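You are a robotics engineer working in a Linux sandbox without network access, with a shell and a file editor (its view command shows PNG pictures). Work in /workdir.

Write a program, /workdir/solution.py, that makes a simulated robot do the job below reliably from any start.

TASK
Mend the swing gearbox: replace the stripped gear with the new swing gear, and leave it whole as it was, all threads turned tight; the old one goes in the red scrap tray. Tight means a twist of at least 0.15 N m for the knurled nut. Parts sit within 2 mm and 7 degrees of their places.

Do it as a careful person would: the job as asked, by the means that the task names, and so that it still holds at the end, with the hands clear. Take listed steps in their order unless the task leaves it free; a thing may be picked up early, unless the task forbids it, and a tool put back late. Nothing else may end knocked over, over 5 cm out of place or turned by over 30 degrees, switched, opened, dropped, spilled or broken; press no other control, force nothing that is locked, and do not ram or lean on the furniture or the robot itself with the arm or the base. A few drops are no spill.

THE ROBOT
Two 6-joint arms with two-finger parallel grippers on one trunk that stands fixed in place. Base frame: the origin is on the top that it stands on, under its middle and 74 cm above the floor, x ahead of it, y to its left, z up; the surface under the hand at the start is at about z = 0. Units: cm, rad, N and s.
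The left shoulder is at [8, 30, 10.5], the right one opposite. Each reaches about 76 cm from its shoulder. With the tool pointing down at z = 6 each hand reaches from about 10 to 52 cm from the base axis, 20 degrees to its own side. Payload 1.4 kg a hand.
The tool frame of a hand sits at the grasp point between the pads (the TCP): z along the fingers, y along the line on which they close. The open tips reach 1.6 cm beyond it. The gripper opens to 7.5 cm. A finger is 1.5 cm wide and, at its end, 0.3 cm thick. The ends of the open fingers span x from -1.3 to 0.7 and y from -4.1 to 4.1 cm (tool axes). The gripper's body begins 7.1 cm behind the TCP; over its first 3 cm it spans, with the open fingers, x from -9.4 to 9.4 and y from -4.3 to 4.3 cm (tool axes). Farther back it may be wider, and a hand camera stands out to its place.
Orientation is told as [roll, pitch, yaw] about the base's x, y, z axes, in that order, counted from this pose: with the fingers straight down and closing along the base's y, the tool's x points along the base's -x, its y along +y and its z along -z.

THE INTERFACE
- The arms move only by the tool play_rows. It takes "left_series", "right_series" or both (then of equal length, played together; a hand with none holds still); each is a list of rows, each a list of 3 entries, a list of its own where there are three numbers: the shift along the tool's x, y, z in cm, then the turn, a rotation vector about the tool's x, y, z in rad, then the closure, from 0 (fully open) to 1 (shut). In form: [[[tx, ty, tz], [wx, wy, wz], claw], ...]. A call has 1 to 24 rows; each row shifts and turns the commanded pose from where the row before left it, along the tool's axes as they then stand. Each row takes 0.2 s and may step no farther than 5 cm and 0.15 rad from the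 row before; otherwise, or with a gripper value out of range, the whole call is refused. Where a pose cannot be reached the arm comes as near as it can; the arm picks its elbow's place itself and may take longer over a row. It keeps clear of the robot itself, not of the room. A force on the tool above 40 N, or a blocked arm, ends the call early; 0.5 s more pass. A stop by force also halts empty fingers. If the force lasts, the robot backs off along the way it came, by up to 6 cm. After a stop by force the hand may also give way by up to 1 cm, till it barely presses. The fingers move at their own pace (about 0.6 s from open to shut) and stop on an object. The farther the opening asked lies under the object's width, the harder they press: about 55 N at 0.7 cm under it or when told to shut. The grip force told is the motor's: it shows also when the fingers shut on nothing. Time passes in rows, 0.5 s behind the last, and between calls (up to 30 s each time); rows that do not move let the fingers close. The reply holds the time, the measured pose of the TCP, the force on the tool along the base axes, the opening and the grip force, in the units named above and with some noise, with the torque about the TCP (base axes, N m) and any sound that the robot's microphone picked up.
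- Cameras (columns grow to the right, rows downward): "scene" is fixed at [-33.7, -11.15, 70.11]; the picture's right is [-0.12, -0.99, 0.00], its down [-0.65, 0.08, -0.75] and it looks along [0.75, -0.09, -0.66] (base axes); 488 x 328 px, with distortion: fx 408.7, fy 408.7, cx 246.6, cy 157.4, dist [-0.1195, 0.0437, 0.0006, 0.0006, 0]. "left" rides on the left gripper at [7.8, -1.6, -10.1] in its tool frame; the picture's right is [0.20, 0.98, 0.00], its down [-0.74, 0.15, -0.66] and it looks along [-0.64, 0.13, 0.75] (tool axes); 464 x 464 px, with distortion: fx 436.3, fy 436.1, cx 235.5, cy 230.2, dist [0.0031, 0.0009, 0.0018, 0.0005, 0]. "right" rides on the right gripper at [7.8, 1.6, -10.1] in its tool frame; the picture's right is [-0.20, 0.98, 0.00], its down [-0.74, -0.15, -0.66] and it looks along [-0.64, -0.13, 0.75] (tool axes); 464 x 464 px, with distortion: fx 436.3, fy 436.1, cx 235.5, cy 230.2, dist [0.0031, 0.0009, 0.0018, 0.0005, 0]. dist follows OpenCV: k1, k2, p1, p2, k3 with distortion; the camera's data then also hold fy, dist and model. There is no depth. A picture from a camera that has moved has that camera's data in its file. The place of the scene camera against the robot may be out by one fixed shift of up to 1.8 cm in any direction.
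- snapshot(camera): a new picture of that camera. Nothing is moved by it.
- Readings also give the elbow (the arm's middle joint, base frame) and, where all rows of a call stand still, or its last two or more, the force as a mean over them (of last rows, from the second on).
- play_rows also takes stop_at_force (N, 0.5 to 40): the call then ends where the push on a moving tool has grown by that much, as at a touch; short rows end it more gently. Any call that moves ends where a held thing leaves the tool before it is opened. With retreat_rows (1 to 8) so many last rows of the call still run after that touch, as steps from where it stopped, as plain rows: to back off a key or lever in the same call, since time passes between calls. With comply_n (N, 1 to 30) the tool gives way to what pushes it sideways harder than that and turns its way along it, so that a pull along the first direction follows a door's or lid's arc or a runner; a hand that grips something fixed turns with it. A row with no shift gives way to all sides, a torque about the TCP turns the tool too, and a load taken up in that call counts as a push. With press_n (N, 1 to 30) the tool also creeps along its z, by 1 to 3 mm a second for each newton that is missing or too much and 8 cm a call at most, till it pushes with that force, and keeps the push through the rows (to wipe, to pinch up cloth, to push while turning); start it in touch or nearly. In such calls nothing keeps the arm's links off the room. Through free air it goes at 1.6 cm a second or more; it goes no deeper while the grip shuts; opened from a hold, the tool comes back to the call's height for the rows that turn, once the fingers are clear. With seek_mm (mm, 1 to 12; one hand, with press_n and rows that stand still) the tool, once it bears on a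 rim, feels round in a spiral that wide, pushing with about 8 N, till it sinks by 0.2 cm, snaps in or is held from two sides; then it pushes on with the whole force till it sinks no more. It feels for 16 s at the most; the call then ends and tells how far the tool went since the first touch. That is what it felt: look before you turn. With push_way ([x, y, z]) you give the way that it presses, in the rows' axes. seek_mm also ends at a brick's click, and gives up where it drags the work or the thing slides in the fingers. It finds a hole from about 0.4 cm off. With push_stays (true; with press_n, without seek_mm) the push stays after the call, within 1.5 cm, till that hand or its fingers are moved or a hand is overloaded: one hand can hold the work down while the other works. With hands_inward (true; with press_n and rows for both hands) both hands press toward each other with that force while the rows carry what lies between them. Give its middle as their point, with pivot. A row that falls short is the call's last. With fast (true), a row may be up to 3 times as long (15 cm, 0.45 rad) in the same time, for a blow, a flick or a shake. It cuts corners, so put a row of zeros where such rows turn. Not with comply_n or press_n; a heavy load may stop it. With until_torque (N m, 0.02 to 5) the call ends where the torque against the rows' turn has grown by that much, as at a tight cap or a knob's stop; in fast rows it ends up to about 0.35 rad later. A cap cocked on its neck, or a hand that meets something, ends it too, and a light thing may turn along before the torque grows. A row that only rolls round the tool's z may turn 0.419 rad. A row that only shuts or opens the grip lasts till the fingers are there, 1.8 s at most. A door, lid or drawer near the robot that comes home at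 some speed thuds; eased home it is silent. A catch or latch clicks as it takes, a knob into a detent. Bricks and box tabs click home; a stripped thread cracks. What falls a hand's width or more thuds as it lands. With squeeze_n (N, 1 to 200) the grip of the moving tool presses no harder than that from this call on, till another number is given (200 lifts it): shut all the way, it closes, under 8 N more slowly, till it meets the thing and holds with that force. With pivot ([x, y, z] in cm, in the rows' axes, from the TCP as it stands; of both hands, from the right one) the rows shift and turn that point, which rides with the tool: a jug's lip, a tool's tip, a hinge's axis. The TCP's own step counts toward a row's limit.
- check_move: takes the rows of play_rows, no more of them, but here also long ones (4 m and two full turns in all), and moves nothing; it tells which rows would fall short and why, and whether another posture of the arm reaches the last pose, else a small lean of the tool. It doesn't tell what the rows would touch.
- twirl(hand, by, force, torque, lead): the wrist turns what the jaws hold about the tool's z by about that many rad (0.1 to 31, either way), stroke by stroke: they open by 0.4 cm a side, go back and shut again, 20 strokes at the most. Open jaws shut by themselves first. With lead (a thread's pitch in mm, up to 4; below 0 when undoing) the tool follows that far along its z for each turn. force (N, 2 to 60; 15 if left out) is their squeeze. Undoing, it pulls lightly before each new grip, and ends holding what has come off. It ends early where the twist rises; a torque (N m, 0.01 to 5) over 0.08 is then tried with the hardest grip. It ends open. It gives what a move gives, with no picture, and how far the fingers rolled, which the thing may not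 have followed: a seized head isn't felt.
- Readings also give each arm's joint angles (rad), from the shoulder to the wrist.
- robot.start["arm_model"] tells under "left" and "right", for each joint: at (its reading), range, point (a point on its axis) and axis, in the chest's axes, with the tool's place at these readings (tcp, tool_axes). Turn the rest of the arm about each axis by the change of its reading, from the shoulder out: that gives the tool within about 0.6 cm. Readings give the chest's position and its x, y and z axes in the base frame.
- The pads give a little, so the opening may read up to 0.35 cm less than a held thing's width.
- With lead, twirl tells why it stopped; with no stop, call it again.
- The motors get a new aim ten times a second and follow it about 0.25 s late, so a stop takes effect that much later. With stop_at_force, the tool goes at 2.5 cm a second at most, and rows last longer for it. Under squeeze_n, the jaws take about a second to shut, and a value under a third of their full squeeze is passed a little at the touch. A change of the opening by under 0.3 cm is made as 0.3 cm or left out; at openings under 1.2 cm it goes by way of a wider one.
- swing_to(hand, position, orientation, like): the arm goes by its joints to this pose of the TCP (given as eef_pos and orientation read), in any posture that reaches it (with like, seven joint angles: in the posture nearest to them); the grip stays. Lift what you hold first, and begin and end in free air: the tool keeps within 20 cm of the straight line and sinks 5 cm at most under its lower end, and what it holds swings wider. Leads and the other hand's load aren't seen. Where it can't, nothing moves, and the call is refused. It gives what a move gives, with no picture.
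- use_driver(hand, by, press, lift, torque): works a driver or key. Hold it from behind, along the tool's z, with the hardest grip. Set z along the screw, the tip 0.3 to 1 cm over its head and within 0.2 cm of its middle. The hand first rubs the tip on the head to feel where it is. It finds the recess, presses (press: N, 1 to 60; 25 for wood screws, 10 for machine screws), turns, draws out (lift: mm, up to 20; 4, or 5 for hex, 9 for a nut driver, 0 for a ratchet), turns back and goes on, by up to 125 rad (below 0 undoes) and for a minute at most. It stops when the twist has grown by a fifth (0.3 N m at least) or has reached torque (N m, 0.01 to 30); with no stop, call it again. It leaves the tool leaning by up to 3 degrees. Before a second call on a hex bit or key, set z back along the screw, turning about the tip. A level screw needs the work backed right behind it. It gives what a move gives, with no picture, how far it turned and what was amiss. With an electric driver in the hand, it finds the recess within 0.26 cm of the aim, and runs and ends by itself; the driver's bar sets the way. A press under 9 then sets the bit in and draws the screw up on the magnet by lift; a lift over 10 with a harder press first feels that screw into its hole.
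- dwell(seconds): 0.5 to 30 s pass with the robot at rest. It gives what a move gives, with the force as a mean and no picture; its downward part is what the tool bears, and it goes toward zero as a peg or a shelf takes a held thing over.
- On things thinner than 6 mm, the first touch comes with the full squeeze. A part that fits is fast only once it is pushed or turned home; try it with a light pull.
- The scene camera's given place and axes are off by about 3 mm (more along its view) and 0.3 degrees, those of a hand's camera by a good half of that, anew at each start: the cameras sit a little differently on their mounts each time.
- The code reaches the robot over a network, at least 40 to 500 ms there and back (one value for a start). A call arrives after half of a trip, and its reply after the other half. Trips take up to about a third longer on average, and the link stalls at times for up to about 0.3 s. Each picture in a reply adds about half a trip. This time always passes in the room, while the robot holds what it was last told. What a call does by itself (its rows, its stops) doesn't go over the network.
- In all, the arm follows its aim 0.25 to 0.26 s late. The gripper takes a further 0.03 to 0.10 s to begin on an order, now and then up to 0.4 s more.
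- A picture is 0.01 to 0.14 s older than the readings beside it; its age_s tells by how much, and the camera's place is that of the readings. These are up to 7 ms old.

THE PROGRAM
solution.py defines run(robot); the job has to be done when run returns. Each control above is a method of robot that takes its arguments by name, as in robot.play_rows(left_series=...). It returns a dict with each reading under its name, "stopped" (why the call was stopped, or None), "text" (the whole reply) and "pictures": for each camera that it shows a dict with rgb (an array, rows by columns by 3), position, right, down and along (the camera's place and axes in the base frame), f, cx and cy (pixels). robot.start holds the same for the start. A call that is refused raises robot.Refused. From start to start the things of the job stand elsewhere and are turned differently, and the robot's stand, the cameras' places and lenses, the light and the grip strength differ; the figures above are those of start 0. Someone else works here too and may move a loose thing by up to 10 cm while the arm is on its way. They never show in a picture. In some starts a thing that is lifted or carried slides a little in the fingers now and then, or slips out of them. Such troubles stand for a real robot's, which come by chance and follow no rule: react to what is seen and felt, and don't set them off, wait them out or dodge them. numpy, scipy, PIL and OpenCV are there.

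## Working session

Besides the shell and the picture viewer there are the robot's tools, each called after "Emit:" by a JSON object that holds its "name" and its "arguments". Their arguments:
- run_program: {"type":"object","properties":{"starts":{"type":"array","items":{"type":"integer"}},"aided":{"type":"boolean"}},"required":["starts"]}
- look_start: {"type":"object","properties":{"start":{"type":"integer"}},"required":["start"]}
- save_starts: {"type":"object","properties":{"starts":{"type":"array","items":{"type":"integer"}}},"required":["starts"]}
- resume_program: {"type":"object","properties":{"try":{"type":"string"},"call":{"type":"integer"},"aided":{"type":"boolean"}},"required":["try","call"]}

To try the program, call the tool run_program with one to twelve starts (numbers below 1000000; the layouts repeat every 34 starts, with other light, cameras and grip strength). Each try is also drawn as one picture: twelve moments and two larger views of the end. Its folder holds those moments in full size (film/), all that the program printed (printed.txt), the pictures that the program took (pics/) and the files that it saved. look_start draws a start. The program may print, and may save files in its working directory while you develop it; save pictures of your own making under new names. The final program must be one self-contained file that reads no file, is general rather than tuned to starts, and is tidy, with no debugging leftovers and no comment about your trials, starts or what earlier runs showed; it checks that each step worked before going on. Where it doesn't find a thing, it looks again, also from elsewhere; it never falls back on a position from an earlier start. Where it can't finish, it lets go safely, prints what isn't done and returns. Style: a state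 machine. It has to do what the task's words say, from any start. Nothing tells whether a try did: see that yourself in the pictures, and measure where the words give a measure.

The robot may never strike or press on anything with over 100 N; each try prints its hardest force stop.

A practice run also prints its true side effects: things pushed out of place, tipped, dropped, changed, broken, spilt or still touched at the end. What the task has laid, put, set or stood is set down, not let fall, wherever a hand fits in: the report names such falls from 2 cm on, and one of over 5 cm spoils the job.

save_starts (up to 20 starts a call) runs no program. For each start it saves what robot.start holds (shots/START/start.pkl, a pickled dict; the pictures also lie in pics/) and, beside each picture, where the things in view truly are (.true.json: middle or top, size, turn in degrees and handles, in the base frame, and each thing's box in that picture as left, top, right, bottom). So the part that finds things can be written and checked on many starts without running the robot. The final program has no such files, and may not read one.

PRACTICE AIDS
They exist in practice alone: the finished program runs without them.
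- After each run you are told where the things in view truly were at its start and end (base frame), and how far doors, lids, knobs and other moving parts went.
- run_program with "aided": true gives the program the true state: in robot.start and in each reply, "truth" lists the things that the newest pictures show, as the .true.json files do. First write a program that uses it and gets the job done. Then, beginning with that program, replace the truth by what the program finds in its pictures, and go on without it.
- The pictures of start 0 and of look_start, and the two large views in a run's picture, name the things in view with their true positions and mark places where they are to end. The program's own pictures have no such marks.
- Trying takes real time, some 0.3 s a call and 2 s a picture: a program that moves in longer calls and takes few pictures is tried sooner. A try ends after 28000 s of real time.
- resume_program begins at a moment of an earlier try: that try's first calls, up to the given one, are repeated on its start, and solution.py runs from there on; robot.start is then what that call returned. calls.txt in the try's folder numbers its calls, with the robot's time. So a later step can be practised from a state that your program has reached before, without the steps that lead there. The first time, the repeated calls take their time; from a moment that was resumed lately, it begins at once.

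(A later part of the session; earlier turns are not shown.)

View /workdir/tmp/a.png

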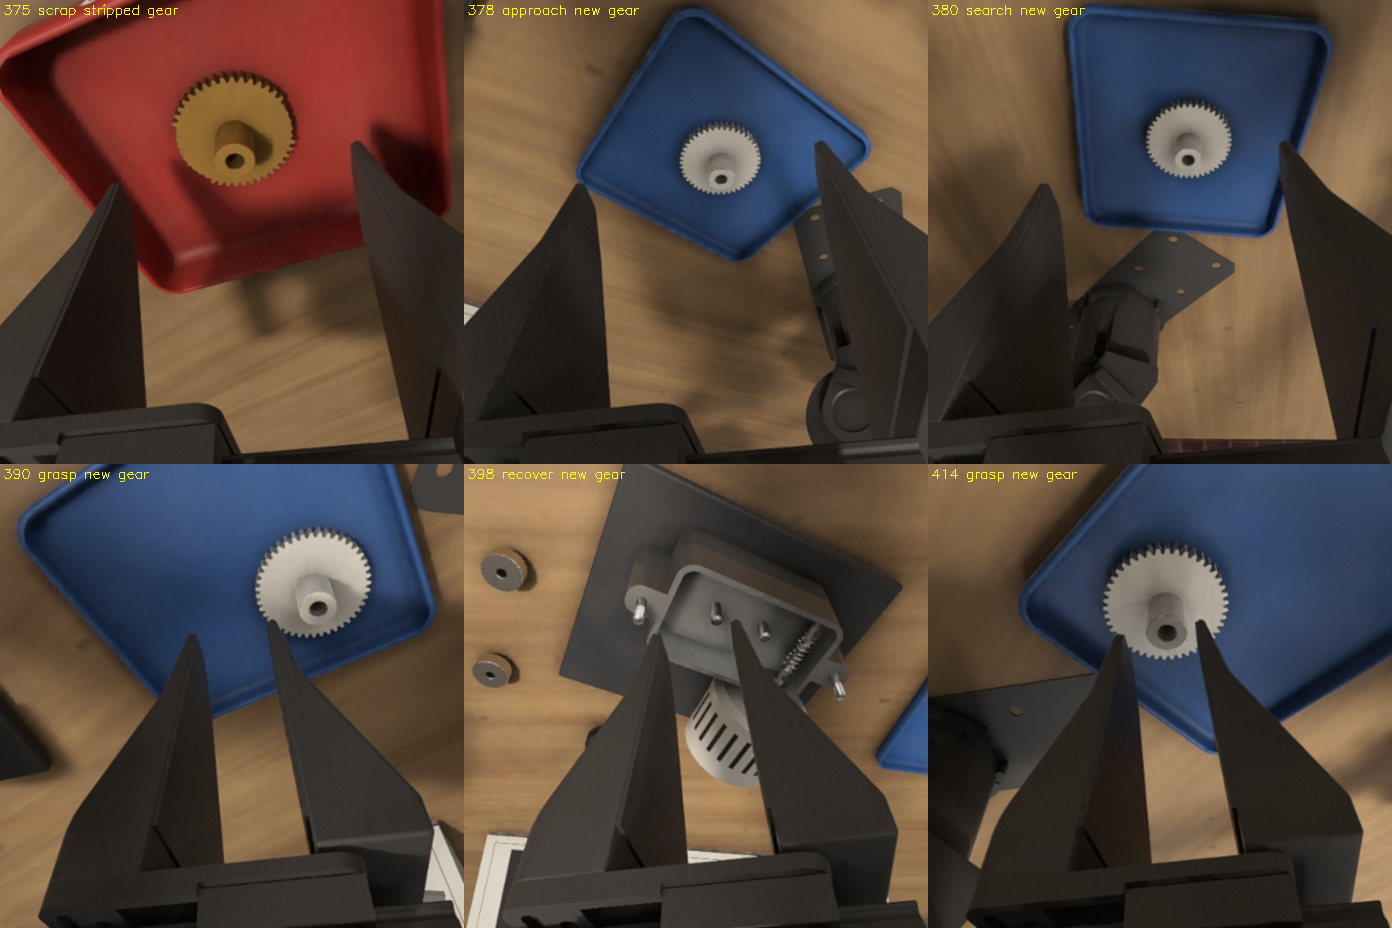

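```bash
cd /workdir; f=runs/043_start113/log.txt; n=$(grep -n "left the tool" $f | head -1 | cut -d: -f1); sed -n "$((n-12)),$((n+1))p" $f | sed 's/F=\[[^]]*\] Mz=[^ ]* //' | cut -c1-170; sed -n '/SLID/,+2p' $f | cut -c1-150; for s in 169 182; do f=runs/043_start$s/log.txt; n=$(grep -n "TROUBLE" $f | head -1 | cut -d: -f1); sed -n "$((n-12)),$((n+16))p" $f | grep " table " | cut -c1-120; done; grep -h "^proud" runs/043*/log.txt | awk '{print $2}' | wc -l; for d in runs/043*; do echo -n "$(grep -c '^proud' $d/log.txt) "; done; echo; grep -h "nut hand" runs/043*/log.txt | awk '{print $5}' | sort -n | awk '{a[NR]=$1} END{print NR,a[1],a[2],a[int(NR*.02)],a[int(NR*.1)],a[int(NR*.5)]}'
```

```text
    .794 l1  t=945.8 p=[23.92 18.95  1.63] s=[18.  2. -1.] e=[0.01 0.05 0.24] w=3.08 g=0.0 
    .795 l1  t=946.6 p=[23.92 18.95  1.63] s=[18.  2. -1.] e=[0.03 0.07 0.3 ] w=3.08 g=0.1 
    .796 l1  t=947.4 p=[23.89 18.87  1.61] s=[18.  2. -1.] e=[0.02 0.02 0.34] w=3.08 g=0.1 
    .797 l1  t=948.2 p=[23.91 18.92  1.61] s=[18.  2. -1.] e=[0.04 0.03 0.39] w=3.08 g=0.1 
  #798 first nut table 0.75 [23.36 19.96 -0.23] [ 0.1 -0. ] 102
line_up [ 0.   -0.04  0.07] [-0.04 -0.15 -0.16]
    .799 l1 {'squeeze_n': 25} t=950.1 p=[23.97 19.02  1.58] s=[17.  2. -1.] e=[0.1  0.13 0.36] w=2.13 g=23.0 
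== lift first nut (call 799, t=950.1)
    .800 l4  t=951.5 p=[23.84 19.07  2.67] s=[17.  1. -1.] e=[-0.01  0.17 -0.21] w=2.13 g=22.9 
== deliver first nut (call 800, t=951.5)
  #801 first nut hand 0.72 [0.01 0.02 1.86] [ 0.1 -0. ] 60
== insert first nut (call 801, t=951.5)
    .802 l14  t=953.7 p=[23.79 18.77 11.75] s=[18.  2. -1.] e=[ 5.09 18.96 -0.14] w=0.0 g=0.1 stopped in row 5 (left hand): the held thing left the tool; the commanded po
TROUBLE the left arm was stopped: stopped in row 5 (left hand): the held thing left the tool; the commanded pose is now the measured one
SLID 0.57 0.74 [-0.06  0.07 -0.35  0.01  0.02  0.  ]
  #853 first nut hand 0.73 [0.06 0.04 2.19] [-1.7  0. ] 150
  #853 box 0.75/142 d=[-0.04  0.03 -0.03] [-0.1 -0.   0.1] z=0.09 tilt=0.4 
  #773 first nut table 0.82 [25.33  6.77  0.1 ] [ 0.1 -0. ] 33
  #776 first nut table 0.09 [26.87  7.38  0.11] [ 0. -0.] 33
  #786 first nut table 0.82 [32.78  5.29  0.11] [-0.  0.] 33
  #401 new gear table 0.94 [18.16 10.33  0.74] [-0.1 -0.4] -2
  #404 new gear table 0.17 [16.19 11.4   0.78] [0. 0.] -6
  #414 new gear table 0.95 [15.74 12.22  0.93] [ 0.1 -0.4] 0
87
9 7 8 7 7 7 7 7 7 7 7 7 
207 0.57 0.62 0.64 0.70 0.77
```

```bash
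cd /workdir && ls && wc -l solution.py dev/*.py && diff solution.py tmp/solution_043.py && echo same
```

```text
dev
mont.py
pics
runs
shots
solution.py
start0
tmp
  1823 solution.py
   344 dev/arm.py
   330 dev/bench.py
    19 dev/build.py
    15 dev/cam.py
    24 dev/crop.py
    17 dev/data.py
    73 dev/dbg.py
    22 dev/drop.py
     9 dev/ed.py
    47 dev/exp.py
     8 dev/exph.py
    20 dev/fake.py
    83 dev/geo.py
    14 dev/hand.py
   477 dev/job.py
    42 dev/kin.py
    38 dev/lib.py
     5 dev/main.py
   104 dev/models.py
   129 dev/parts.py
     7 dev/plot.py
    14 dev/set.py
    26 dev/show.py
    11 dev/sum.py
    17 dev/t1.py
    14 dev/t10.py
    27 dev/t11.py
    29 dev/t12.py
    37 dev/t13.py
    12 dev/t14.py
    36 dev/t15.py
    17 dev/t16.py
    24 dev/t17.py
    14 dev/t18.py
    26 dev/t19.py
    27 dev/t2.py
    17 dev/t20.py
    12 dev/t21.py
     9 dev/t22.py
    13 dev/t23.py
    16 dev/t24.py
    25 dev/t25.py
    16 dev/t26.py
    10 dev/t27.py
    11 dev/t28.py
    23 dev/t29.py
    20 dev/t3.py
    23 dev/t30.py
    35 dev/t4.py
    34 dev/t5.py
    52 dev/t6.py
    32 dev/t7.py
    33 dev/t8.py
    15 dev/t9.py
    56 dev/tool.py
   381 dev/vis.py
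  4814 total
same
```

```bash
cd /workdir && cat dev/job.py
```

```text
from bench import *

# ---------------------------------------------------------------- the job

# Where a part is tried that does not go in, in the tool's x and y.
TAPS = 0.14 * np.array([(0, 0), (0, 0), (1, 0), (-1, 0), (0, 1), (0, -1), (1.2, 1), (-1.2, -1), (-1.2, 1), (1.2, -1),
                        (2.2, 0), (-2.2, 0)])
BESIDE = (0.0, 0.4)    # where a nut surely meets the top of its stud
STROKE_HEIGHT = 2.18   # of the TCP over the cover when it turns a nut


class Job(Bench):
    """A state machine. Each state is a method that returns the next state."""

    def __init__(self, robot):
        super().__init__(robot)
        first, second = self.nuts
        self.steps = [(first, LOOSE), (second, LOOSE), (self.cover, LOOSE), (self.wheel, LOOSE),
                      (self.old_gear, SCRAP), (self.new_gear, SEAT), (self.wheel, SEAT), (self.cover, SEAT),
                      (second, SEAT), (first, SEAT)]
        self.failures = 0

    @property
    def part(self):
        return self.steps[0][0]

    def run(self):
        state, last_resorts = self.survey, {self.give_up: self.withdraw, self.withdraw: None}
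        while state:
            dbg_state(self, state)
            try:
                state = state()
            except (Trouble, self.robot.Refused) as trouble:
                print(f"{state.__name__}: {trouble}")
                dbg_log('TROUBLE', trouble)
                self.failures += 1
                state = last_resorts.get(state, self.recover if self.failures < 12 else self.give_up)

    # Helpers

    def sight(self, part):
        """Looks, and finds again what the hand is about to take or to fill."""
        picture = self.look()
        found = self.sight_box(picture, part.at != LOOSE)
        if part.at == LOOSE:
            found = self.sight_loose(picture, part, 2.5) or self.masked(part)
        elif part.at == SEAT and part.threaded:
            found = self.sight_seated(picture, part, 0.25)
        elif part.at == HAND and not part.sure:
            self.set_down(part)
            raise Trouble(f"the {part.name} is not seen well in the hand")
        if not found:
            raise Trouble(f"the {part.name if part.at != HAND else 'gearbox'} is not where it was")

    def line_up(self, part, goal, within):
        """Brings the hand to a pose that follows what the camera shows."""
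        for _ in range(4):
            self.arm.settle(goal(), 0.7 * within)
            before = goal()
            self.sight(part)
            if norm(goal()[:3, 3] - before[:3, 3]) > 1.0:
                raise Trouble("the work has moved")
            miss = self.arm.pose[:3, 3] - goal()[:3, 3]
            dbg_log('line_up', miss, np.degrees(gap(self.arm.pose, goal())[3:]))
            if norm(miss * (1, 1, 0.5)) < within:
                return

    def best(self, choices, width, part, rise):
        """Of (cost, tool poses, choice), the cheapest choice whose poses have room and lie in reach."""
        fitting = []
        for cost, tools, choice in sorted(choices, key=lambda entry: entry[0]):
            if len(fitting) < 6 and all(self.arm.reaches(tool, rise) for tool in tools):
                room = min(self.room(tool, width, part) for tool in tools)
                if room > 0.05:
                    fitting.append((cost - 2 * min(room, 0.5), choice))
        return min(fitting, key=lambda entry: entry[0])[1] if fitting else None

    def awkward(self, tool):
        """What a tool pose costs: for its roll, of which each failure favours another, and for a poor view."""
        toward = apply(self.box, (-1, 2, 0))[:2] - tool[:2, 3]
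        roll = self.arm.stance(tool)[0] - (0.0, 0.0, 0.9, -0.9, 1.5, -1.5)[self.failures % 6]
        return 0.5 * roll ** 2 + 0.1 * float(tool[:2, 0] @ toward) * (self.beside_box(tool[:3, 3]) < 2)

    def stroke_ends(self, nut):
        """The least and the greatest roll at which the hand can hold the nut on its stud."""
        place = apply(self.box, nut.seat[:3, 3] + STROKE_HEIGHT * UP)
        rolls = np.arange(-2.1, 2.11, 0.05)
        free = "".join("x" if self.arm.reaches(self.arm.facing(place, roll), 0.9) else " " for roll in rolls)
        longest = max(free.split(), key=len, default="")
        if len(longest) < 20:
            raise Trouble(f"the {nut.name} is out of reach")
        return rolls[free.index(longest) + 1], rolls[free.index(longest) + len(longest) - 2]

    def on_nut(self, nut, roll):
        return self.arm.facing(apply(self.box, np.r_[nut.pose[:2, 3], nut.seat[2, 3] + STROKE_HEIGHT]), roll)

    def roll_to(self, nut, roll, step, lead=0.0, **options):
        """Rolls the hand about the nut's stud."""
        angle = roll - self.arm.stance(self.arm.true(self.arm.command))[0]
        return self.arm.turn(self.where(nut)[:3, 3], angle, step, lead * angle / (2 * np.pi), **options)

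    def regrip(self, nut, roll):
        """Lets the nut go, swings the hand back above it, measures how high it now is and comes down round it."""
        self.arm.open(nut.opening)
        self.arm.rise(1.6)
        self.roll_to(nut, roll, 0.36)
        self.arm.sync()
        self.sight(nut)
        self.arm.settle(shift(z=1.2) @ self.on_nut(nut, roll), 0.25, 3)
        self.arm.settle(self.on_nut(nut, roll), 0.1, 5)

    def squeeze(self, part, force):
        """Shuts the fingers on the part, which centres it between them."""
        self.grip = inv(self.arm.pose) @ self.where(part)
        self.grip[1, 3] = 0.0
        self.arm.shut(force)
        if not 0.5 * part.width < self.arm.width < part.width + 0.35:
            raise Trouble(f"the fingers have not closed on the {part.name}")

    def let_go(self, part, at):
        """Opens the fingers and draws them up clear of the part."""
        pose = self.where(part)
        part.at, part.pose, part.sure = at, upright(pose), False
        if at == LOOSE:
            part.pose[2, 3] = np.clip(part.span(pose)[0], -0.25, 0.1)
        if at == SEAT:
            part.pose = shift(z=(inv(self.box) @ pose)[2, 3] - part.seat[2, 3]) @ part.seat
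        self.arm.open(part.opening)
        self.arm.rise(part.span(self.where(part))[1] + 2.6 - self.arm.pose[2, 3])

    def set_down(self, part, across=False):
        """Sets the held part on bare table; with across, so that it can be taken again from its other side."""
        for tool in self.spots(part, (1.57, -1.57) if across or part.askew else (0.0, 0.6, -0.6)):
            if self.arm.reaches(tool, 4) and self.room(shift(z=0.5) @ tool, part.opening, part) > 1.5:
                break
        else:
            self.map_table()
            raise Trouble(f"there is no room for the {part.name}")
        spot = tool @ part.pose
        self.tried.append(spot[:3, 3])
        dbg_log('spot', spot[:3, 3], np.degrees(self.arm.stance(tool)), np.degrees(np.arccos(np.clip(spot[2, 2], -1, 1))))
        self.arm.travel(shift(z=3.5) @ tool, self.carry_height())
        self.sight_box(self.look(), False)
        if not self.bare(spot, part, -1.0):
            raise Trouble(f"the place for the {part.name} is no longer bare")
        if not part.askew:
            tool = spot @ inv(part.pose)
        self.arm.settle(shift(z=1.0) @ tool, 0.15)
        if not self.arm.lower(shift(z=-1.0) @ tool) or part.span(self.where(part))[0] > 0.6:
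            raise Trouble(f"the {part.name} has not met the table")
        self.let_go(part, LOOSE)

    def twist(self, nut, angle, torque):
        """One stroke with the hardest grip. True if a twist of that much has ended it."""
        high = self.stroke_ends(nut)[1]
        self.squeeze(nut, 60)
        stopped = self.roll_to(nut, high - angle, 0.13, PITCH, until_torque=torque)
        dbg_log('twist', torque, stopped, 'turned %.2f' % (high - self.arm.stance(self.arm.pose)[0]))
        self.regrip(nut, high)
        return "torque" in (stopped or "")

    # States

    def survey(self):
        """Draws both hands in and looks round for the gearbox and the trays."""
        def study(picture):
            self.note_trays(Plan().draw(picture, 1.0))
            if self.box_share < 0.7:
                seen, share = self.find_box(picture)
                if share > self.box_share:
                    self.box, self.box_share = picture.pose @ seen, share
            return self.box is not None and len(self.trays) == 2

        for arm in self.arms:
            arm.travel(arm.lookout(-0.2))
        found = study(Picture(self.robot.snapshot(camera="scene")["pictures"]["scene"]))
        for bearings in BEARINGS:
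            for self.arm in self.arms:
                if not found:
                    found = any(study(picture) for picture in self.sweep(bearings))
                    self.arm.travel(self.arm.lookout(-0.2))
        if not found:
            raise Trouble("the gearbox or a tray is not to be seen")
        self.box = shift(*self.box[:2, 3]) @ spin(heading(self.box))
        self.arm = min(self.arms, key=lambda arm: max(arm.chain.range(self.box[:3, 3]) + 22,
                                                      *map(arm.chain.range, self.trays.values())))
        return self.calibrate

    def calibrate(self):
        """Learns the working arm's errors on the gearbox, then maps the table with it."""
        if not list(self.box_views()):
            raise Trouble("the gearbox is not to be seen")
        self.map_table()
        dbg_plan(self)
        return self.approach

    def next_step(self):
        self.steps.pop(0)
        self.failures, self.tried = 0, []
        return self.approach if self.steps else self.inspect

    def approach(self):
        """Looks whether the step's part is where it should be."""
        part = self.part
        if part.at == LOOSE:
            self.arm.open(FULL_OPEN)
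            if part.pose is None:
                part.pose = shift(*self.view_tray(BLUE) + 0.4 * UP)
            pictures = self.views(part.pose[:3, 3], [0.0]) if part.sure and self.failures % 4 < 3 else ()
            if not any(self.sight_loose(picture, part, 16) for picture in pictures):
                return self.search
        return self.grasp

    def search(self):
        """Seeks a part that has fallen or been moved, round about where it last was, and finds how it lies."""
        part = self.part
        last = part.middle(part.pose)
        for middle in [last] + [last + apply(spin(self.failures + k * np.pi / 3), (15, 0, 0)) for k in range(6)]:
            pose = self.find_loose(part, middle * (1, 1, 0) + 2 * UP, 10)
            if pose is not None:
                pose = self.find_loose(part, part.middle(pose), 1.5)
            if pose is not None:
                part.pose, part.sure, part.askew = pose, True, bool(pose[2, 2] < 0.85)
                dbg_log('FOUND', part.middle(pose), np.degrees(np.arccos(pose[2, 2])))
                return self.grasp
        self.failures += 3
        raise Trouble(f"the {part.name} is not to be seen")

    def grasp(self):
        """Brings the open fingers round the part, by sight."""
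        part = self.part
        if part.threaded and part.at == SEAT:
            roll = self.stroke_ends(part)[self.steps[0][1] == SEAT]
            hold = inv(self.where(part)) @ self.on_nut(part, roll)
        else:
            choices = []
            for hold, cost in part.holds():
                tools = [self.where(part) @ hold, self.box @ part.seat @ hold]
                choices.append((cost + self.awkward(tools[0]) + 20, tools[:1], hold))
                if part.keyed and part.at == LOOSE and not part.askew:
                    choices.append((cost + sum(map(self.awkward, tools)), tools, hold))
            hold = self.best(choices, part.opening, part, max(part.lift, 2.5))
            if hold is None:
                raise Trouble(f"the {part.name} is out of reach")

        def goal(height):
            return shift(z=height) @ self.where(part) @ hold

        dbg_log('hold', np.degrees(self.arm.stance(goal(0))), goal(0)[:3, 3])
        hover = part.span(self.where(part))[1] + 2.3 - goal(0)[2, 3]
        height = self.carry_height() if self.beside_box(goal(0)[:3, 3]) == 0 else goal(hover)[2, 3] + 2
        self.arm.travel(self.arm.above(goal(0), height), self.carry_height())
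        self.arm.open(part.opening)
        self.sight(part)
        self.arm.travel(goal(hover))
        self.line_up(part, lambda: goal(hover), 0.15)
        if self.arm.lower(goal(0.1), 0.6) and self.arm.pose[2, 3] > goal(0.4)[2, 3]:
            raise Trouble(f"the fingers have met the {part.name}")
        self.line_up(part, lambda: goal(0), 0.09)
        if part.threaded and part.at == SEAT:
            return self.screw if self.steps[0][1] == SEAT else self.unscrew
        self.squeeze(part, part.squeeze)
        return self.lift

    def unscrew(self):
        """Turns the nut back, stroke by stroke, till it follows a light pull."""
        nut = self.part
        low, high = self.stroke_ends(nut)
        for stroke in range(int(75 / (high - low))):
            fast = nut.pose[2, 3] > nut.seat[2, 3] + 0.06
            self.squeeze(nut, nut.squeeze if fast else 60)
            self.roll_to(nut, high, 0.28 if fast else 0.13, PITCH)
            if nut.pose[2, 3] > nut.rest - 0.15 or stroke * (high - low) > 36:
                rise = self.arm.rise(0.7)
                dbg_log('pull %.2f' % rise)
                if rise > 0.2:
                    nut.pose = shift(z=rise) @ nut.pose
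                    return self.lift
                self.arm.rise(0.0)
            self.regrip(nut, low)
        raise Trouble(f"the {nut.name} does not come off")

    def lift(self):
        """Draws the part straight up."""
        part = self.part
        way = max(part.gates) - part.pose[2, 3] + 0.2 if part.at == SEAT else part.lift
        self.note_grip(part, self.grip)
        if self.arm.rise(way, 0.5) < way - 2.5 * self.arm.slack:
            raise Trouble(f"the {part.name} does not come free")
        return self.deliver

    def deliver(self):
        """Sees how the part lies in the hand, and where it has to go."""
        self.look()
        goal = LOOSE if self.part.askew else self.steps[0][1]
        return {LOOSE: self.put_aside, SCRAP: self.scrap, SEAT: self.insert}[goal]

    def put_aside(self):
        """Stands the part on the table and sees that it stays there."""
        part = self.part
        self.set_down(part)
        part.sure = not part.askew and self.sight_loose(self.look(), part, 4)
        if not part.sure:
            raise Trouble(f"the {part.name} is yet to be seen standing")
        return self.next_step

    def scrap(self):
        """Sets the stripped gear down in the red tray."""
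        part = self.part
        middle = self.view_tray(RED)
        inward = apply(spin(self.arm.chain.bearing(middle)), (-1, 0, 0))
        place = middle + inward * np.clip(self.arm.chain.range(middle) - 50, 0, 1.5)
        tool = self.arm.reachable(place + (part.hang + 4.4) * UP)
        self.arm.travel(tool, self.carry_height())
        picture = self.look()
        seen = picture.colours(grid(middle + 0.4 * UP, 3.5, 0.5))
        if (seen == WOOD).sum() > 0.1 * (seen == RED).sum() or not (seen == RED).any():
            raise Trouble("the red tray is not under the hand")
        self.arm.move(shift(z=-2.2) @ tool)
        if not self.arm.lower(shift(z=-5.5) @ tool):
            raise Trouble("the stripped gear has not met the tray's floor")
        self.let_go(part, SCRAP)
        self.arm.open(FULL_OPEN)
        seen = self.look().colours(grid(part.pose[:3, 3] * (1, 1, 0) + UP, 4.0, 0.5))
        dbg_log('scrap', np.bincount(seen, minlength=5))
        if (seen == RED).sum() < 30 or np.isin(seen, (WOOD, OTHER)).sum() < 20:
            part.at = LOOSE
            raise Trouble("the stripped gear is not seen in the red tray")
        return self.next_step

    def insert(self):
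        """Lines the part up over its pin or stud and feels it down."""
        part = self.part
        choices = []
        for turn in [0.0] if part.keyed else np.arange(24) * np.pi / 12:
            tool = self.box @ part.seat @ spin(turn) @ inv(part.pose)
            cramped = part.threaded and self.arm.stance(tool)[0] < 0.2
            choices.append((self.awkward(tool) + 5 * cramped, [tool], turn))
        turn = self.best(choices, part.opening, part, part.lift)
        if turn is None:
            self.set_down(part, across=True)
            raise Trouble(f"the {part.name} has to be gripped anew")

        def goal(height):
            tool = self.box @ shift(z=height - part.seat[2, 3]) @ part.seat @ spin(turn) @ inv(part.pose)
            return tool @ shift(*aside)

        def height():
            return (inv(self.box) @ self.where(part))[2, 3]

        aside, gates = TAPS[0], part.gates
        if part.fin:
            self.view_box()
        self.arm.travel(self.arm.above(goal(gates[0]), self.carry_height()), self.carry_height())
        self.sight(part)
        self.arm.travel(goal(gates[0] + 0.4))
        for aside in [BESIDE] * part.threaded + list(TAPS):
            for gate in gates:
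                if gate != gates[0] and self.arm.lower(goal(gate)):
                    break
                self.line_up(part, lambda: goal(gate), 0.15 if aside is BESIDE else 0.05)
            self.arm.lower(goal(part.rest - 0.6))
            if part.rest + 0.35 < height() < part.pin - 0.35:
                self.arm.wiggle(self.where(part)[:3, 3])
                self.arm.lower(goal(part.rest - 0.6))
            dbg_log('proud %.2f' % (height() - part.rest), aside, (inv(self.box) @ self.where(part))[:3, 3])
            if aside is not BESIDE and height() < part.rest + (0.2 if part.threaded else 0.35):
                break
            if aside is BESIDE or abs(height() - part.pin) < 0.3:
                self.feel_held(part, np.clip(height() - part.pin, -0.4, 0.4))
            gates = part.gates[-1:] if height() < min(part.gates) else part.gates
            self.arm.rise(gates[0] - height())
        else:
            raise Trouble(f"the {part.name} does not go in")
        if part.threaded:
            part.at, part.pose = SEAT, shift(z=part.rest - part.seat[2, 3]) @ part.seat
            self.roll_to(part, self.stroke_ends(part)[0], 0.13)
            self.regrip(part, self.stroke_ends(part)[1])
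            return self.screw
        self.let_go(part, SEAT)
        return self.check_seat

    def check_seat(self):
        """Sees that the part lies right down in its place."""
        part = self.part
        part.pose = part.seat
        self.arm.open(FULL_OPEN)
        if not any(self.sight_seated(picture, part, 0.6) for picture in self.box_views()):
            raise Trouble(f"the {part.name} is not seen in its place")
        if part.pose[2, 3] > part.seat[2, 3] + 0.18:
            raise Trouble(f"the {part.name} stands proud")
        part.pose, part.sure = shift(z=part.seat[2, 3] - part.pose[2, 3]) @ part.pose, True
        return self.next_step

    def screw(self):
        """Runs the nut down its stud with a light grip."""
        nut = self.part
        low, high = self.stroke_ends(nut)
        for _ in range(int(40 / (high - low))):
            if nut.pose[2, 3] < nut.seat[2, 3] + 0.13:
                break
            self.squeeze(nut, 20)
            if nut.pose[2, 3] > nut.rest - 0.1:
                self.arm.rise(-0.4)
            self.roll_to(nut, low, 0.28, PITCH)
            self.regrip(nut, high)
        if nut.pose[2, 3] > nut.rest - 0.12:
            raise Trouble(f"the {nut.name} does not run down")
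        return self.tighten

    def tighten(self):
        """Turns the nut till the twist stops the hand, gives it a firm last turn, and tries that it holds."""
        nut = self.part
        low, high = self.stroke_ends(nut)
        for _ in range(int(45 / (high - low))):
            if self.twist(nut, high - low, 0.25):
                self.twist(nut, 0.7, 0.7)
                if self.twist(nut, 0.7, 0.25) and nut.pose[2, 3] < nut.seat[2, 3] + 0.22:
                    self.arm.rise(2.0)
                    return self.next_step
        raise Trouble(f"the {nut.name} does not come tight")

    def inspect(self):
        """Looks the mended gearbox over."""
        self.arm.open(FULL_OPEN)
        unseen = self.nuts + [self.cover]
        for picture in self.box_views():
            unseen = [part for part in unseen
                      if not self.sight_seated(picture, part, 0.1) or part.pose[2, 3] > part.seat[2, 3] + 0.2]
            if not unseen:
                print("The gearbox is mended.")
                break
        for part in unseen:
            print(f"Not sure: the {part.name} is not seen right down in its place.")
        return self.withdraw

    def recover(self):
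        """Gets the hand clear after a step has failed, and takes that step up again."""
        if self.box is None or self.arm is None or len(self.trays) < 2:
            return self.survey
        if not self.arm.errors.any():
            return self.calibrate
        if not self.steps:
            return self.inspect
        part = self.held
        if part and self.arm.width < 0.5 * part.width:
            dbg_log('LOST')
            part.at, part.pose, part.sure = LOOSE, shift(*self.where(part)[:2, 3]), False
        if not self.held:
            self.arm.open(max(self.arm.width, self.part.opening))
        self.arm.escape(min(self.carry_height(), self.arm.pose[2, 3] + 3.5))
        self.view_box()
        return self.deliver if self.held else self.approach

    def give_up(self):
        """Sets down what the hand still holds."""
        if self.held:
            self.set_down(self.held)
        return self.withdraw

    def withdraw(self):
        """Tells what is not done, lets go of anything where it is borne, and draws the hand clear."""
        for part, goal in self.steps:
            tight = " and turned tight" if part.threaded and goal == SEAT else ""
            print(f"Not done: the {part.name} is yet to be put {goal}{tight}.")
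        if self.arm and self.box is not None:
            if self.held:
                self.arm.lower(shift(z=-1.0 - self.where(self.held)[2, 3]) @ self.arm.pose)
                self.let_go(self.held, LOOSE)
            self.arm.open(max(self.arm.width, 3.1))
            parks = [self.arm.lookout(inward) for inward in (-0.6, -0.3, 0.0, 0.3)]
            self.arm.travel(max(parks, key=lambda pose: self.beside_box(pose[:3, 3])), self.carry_height())
        return None


def run(robot):
    Job(robot).run()
```

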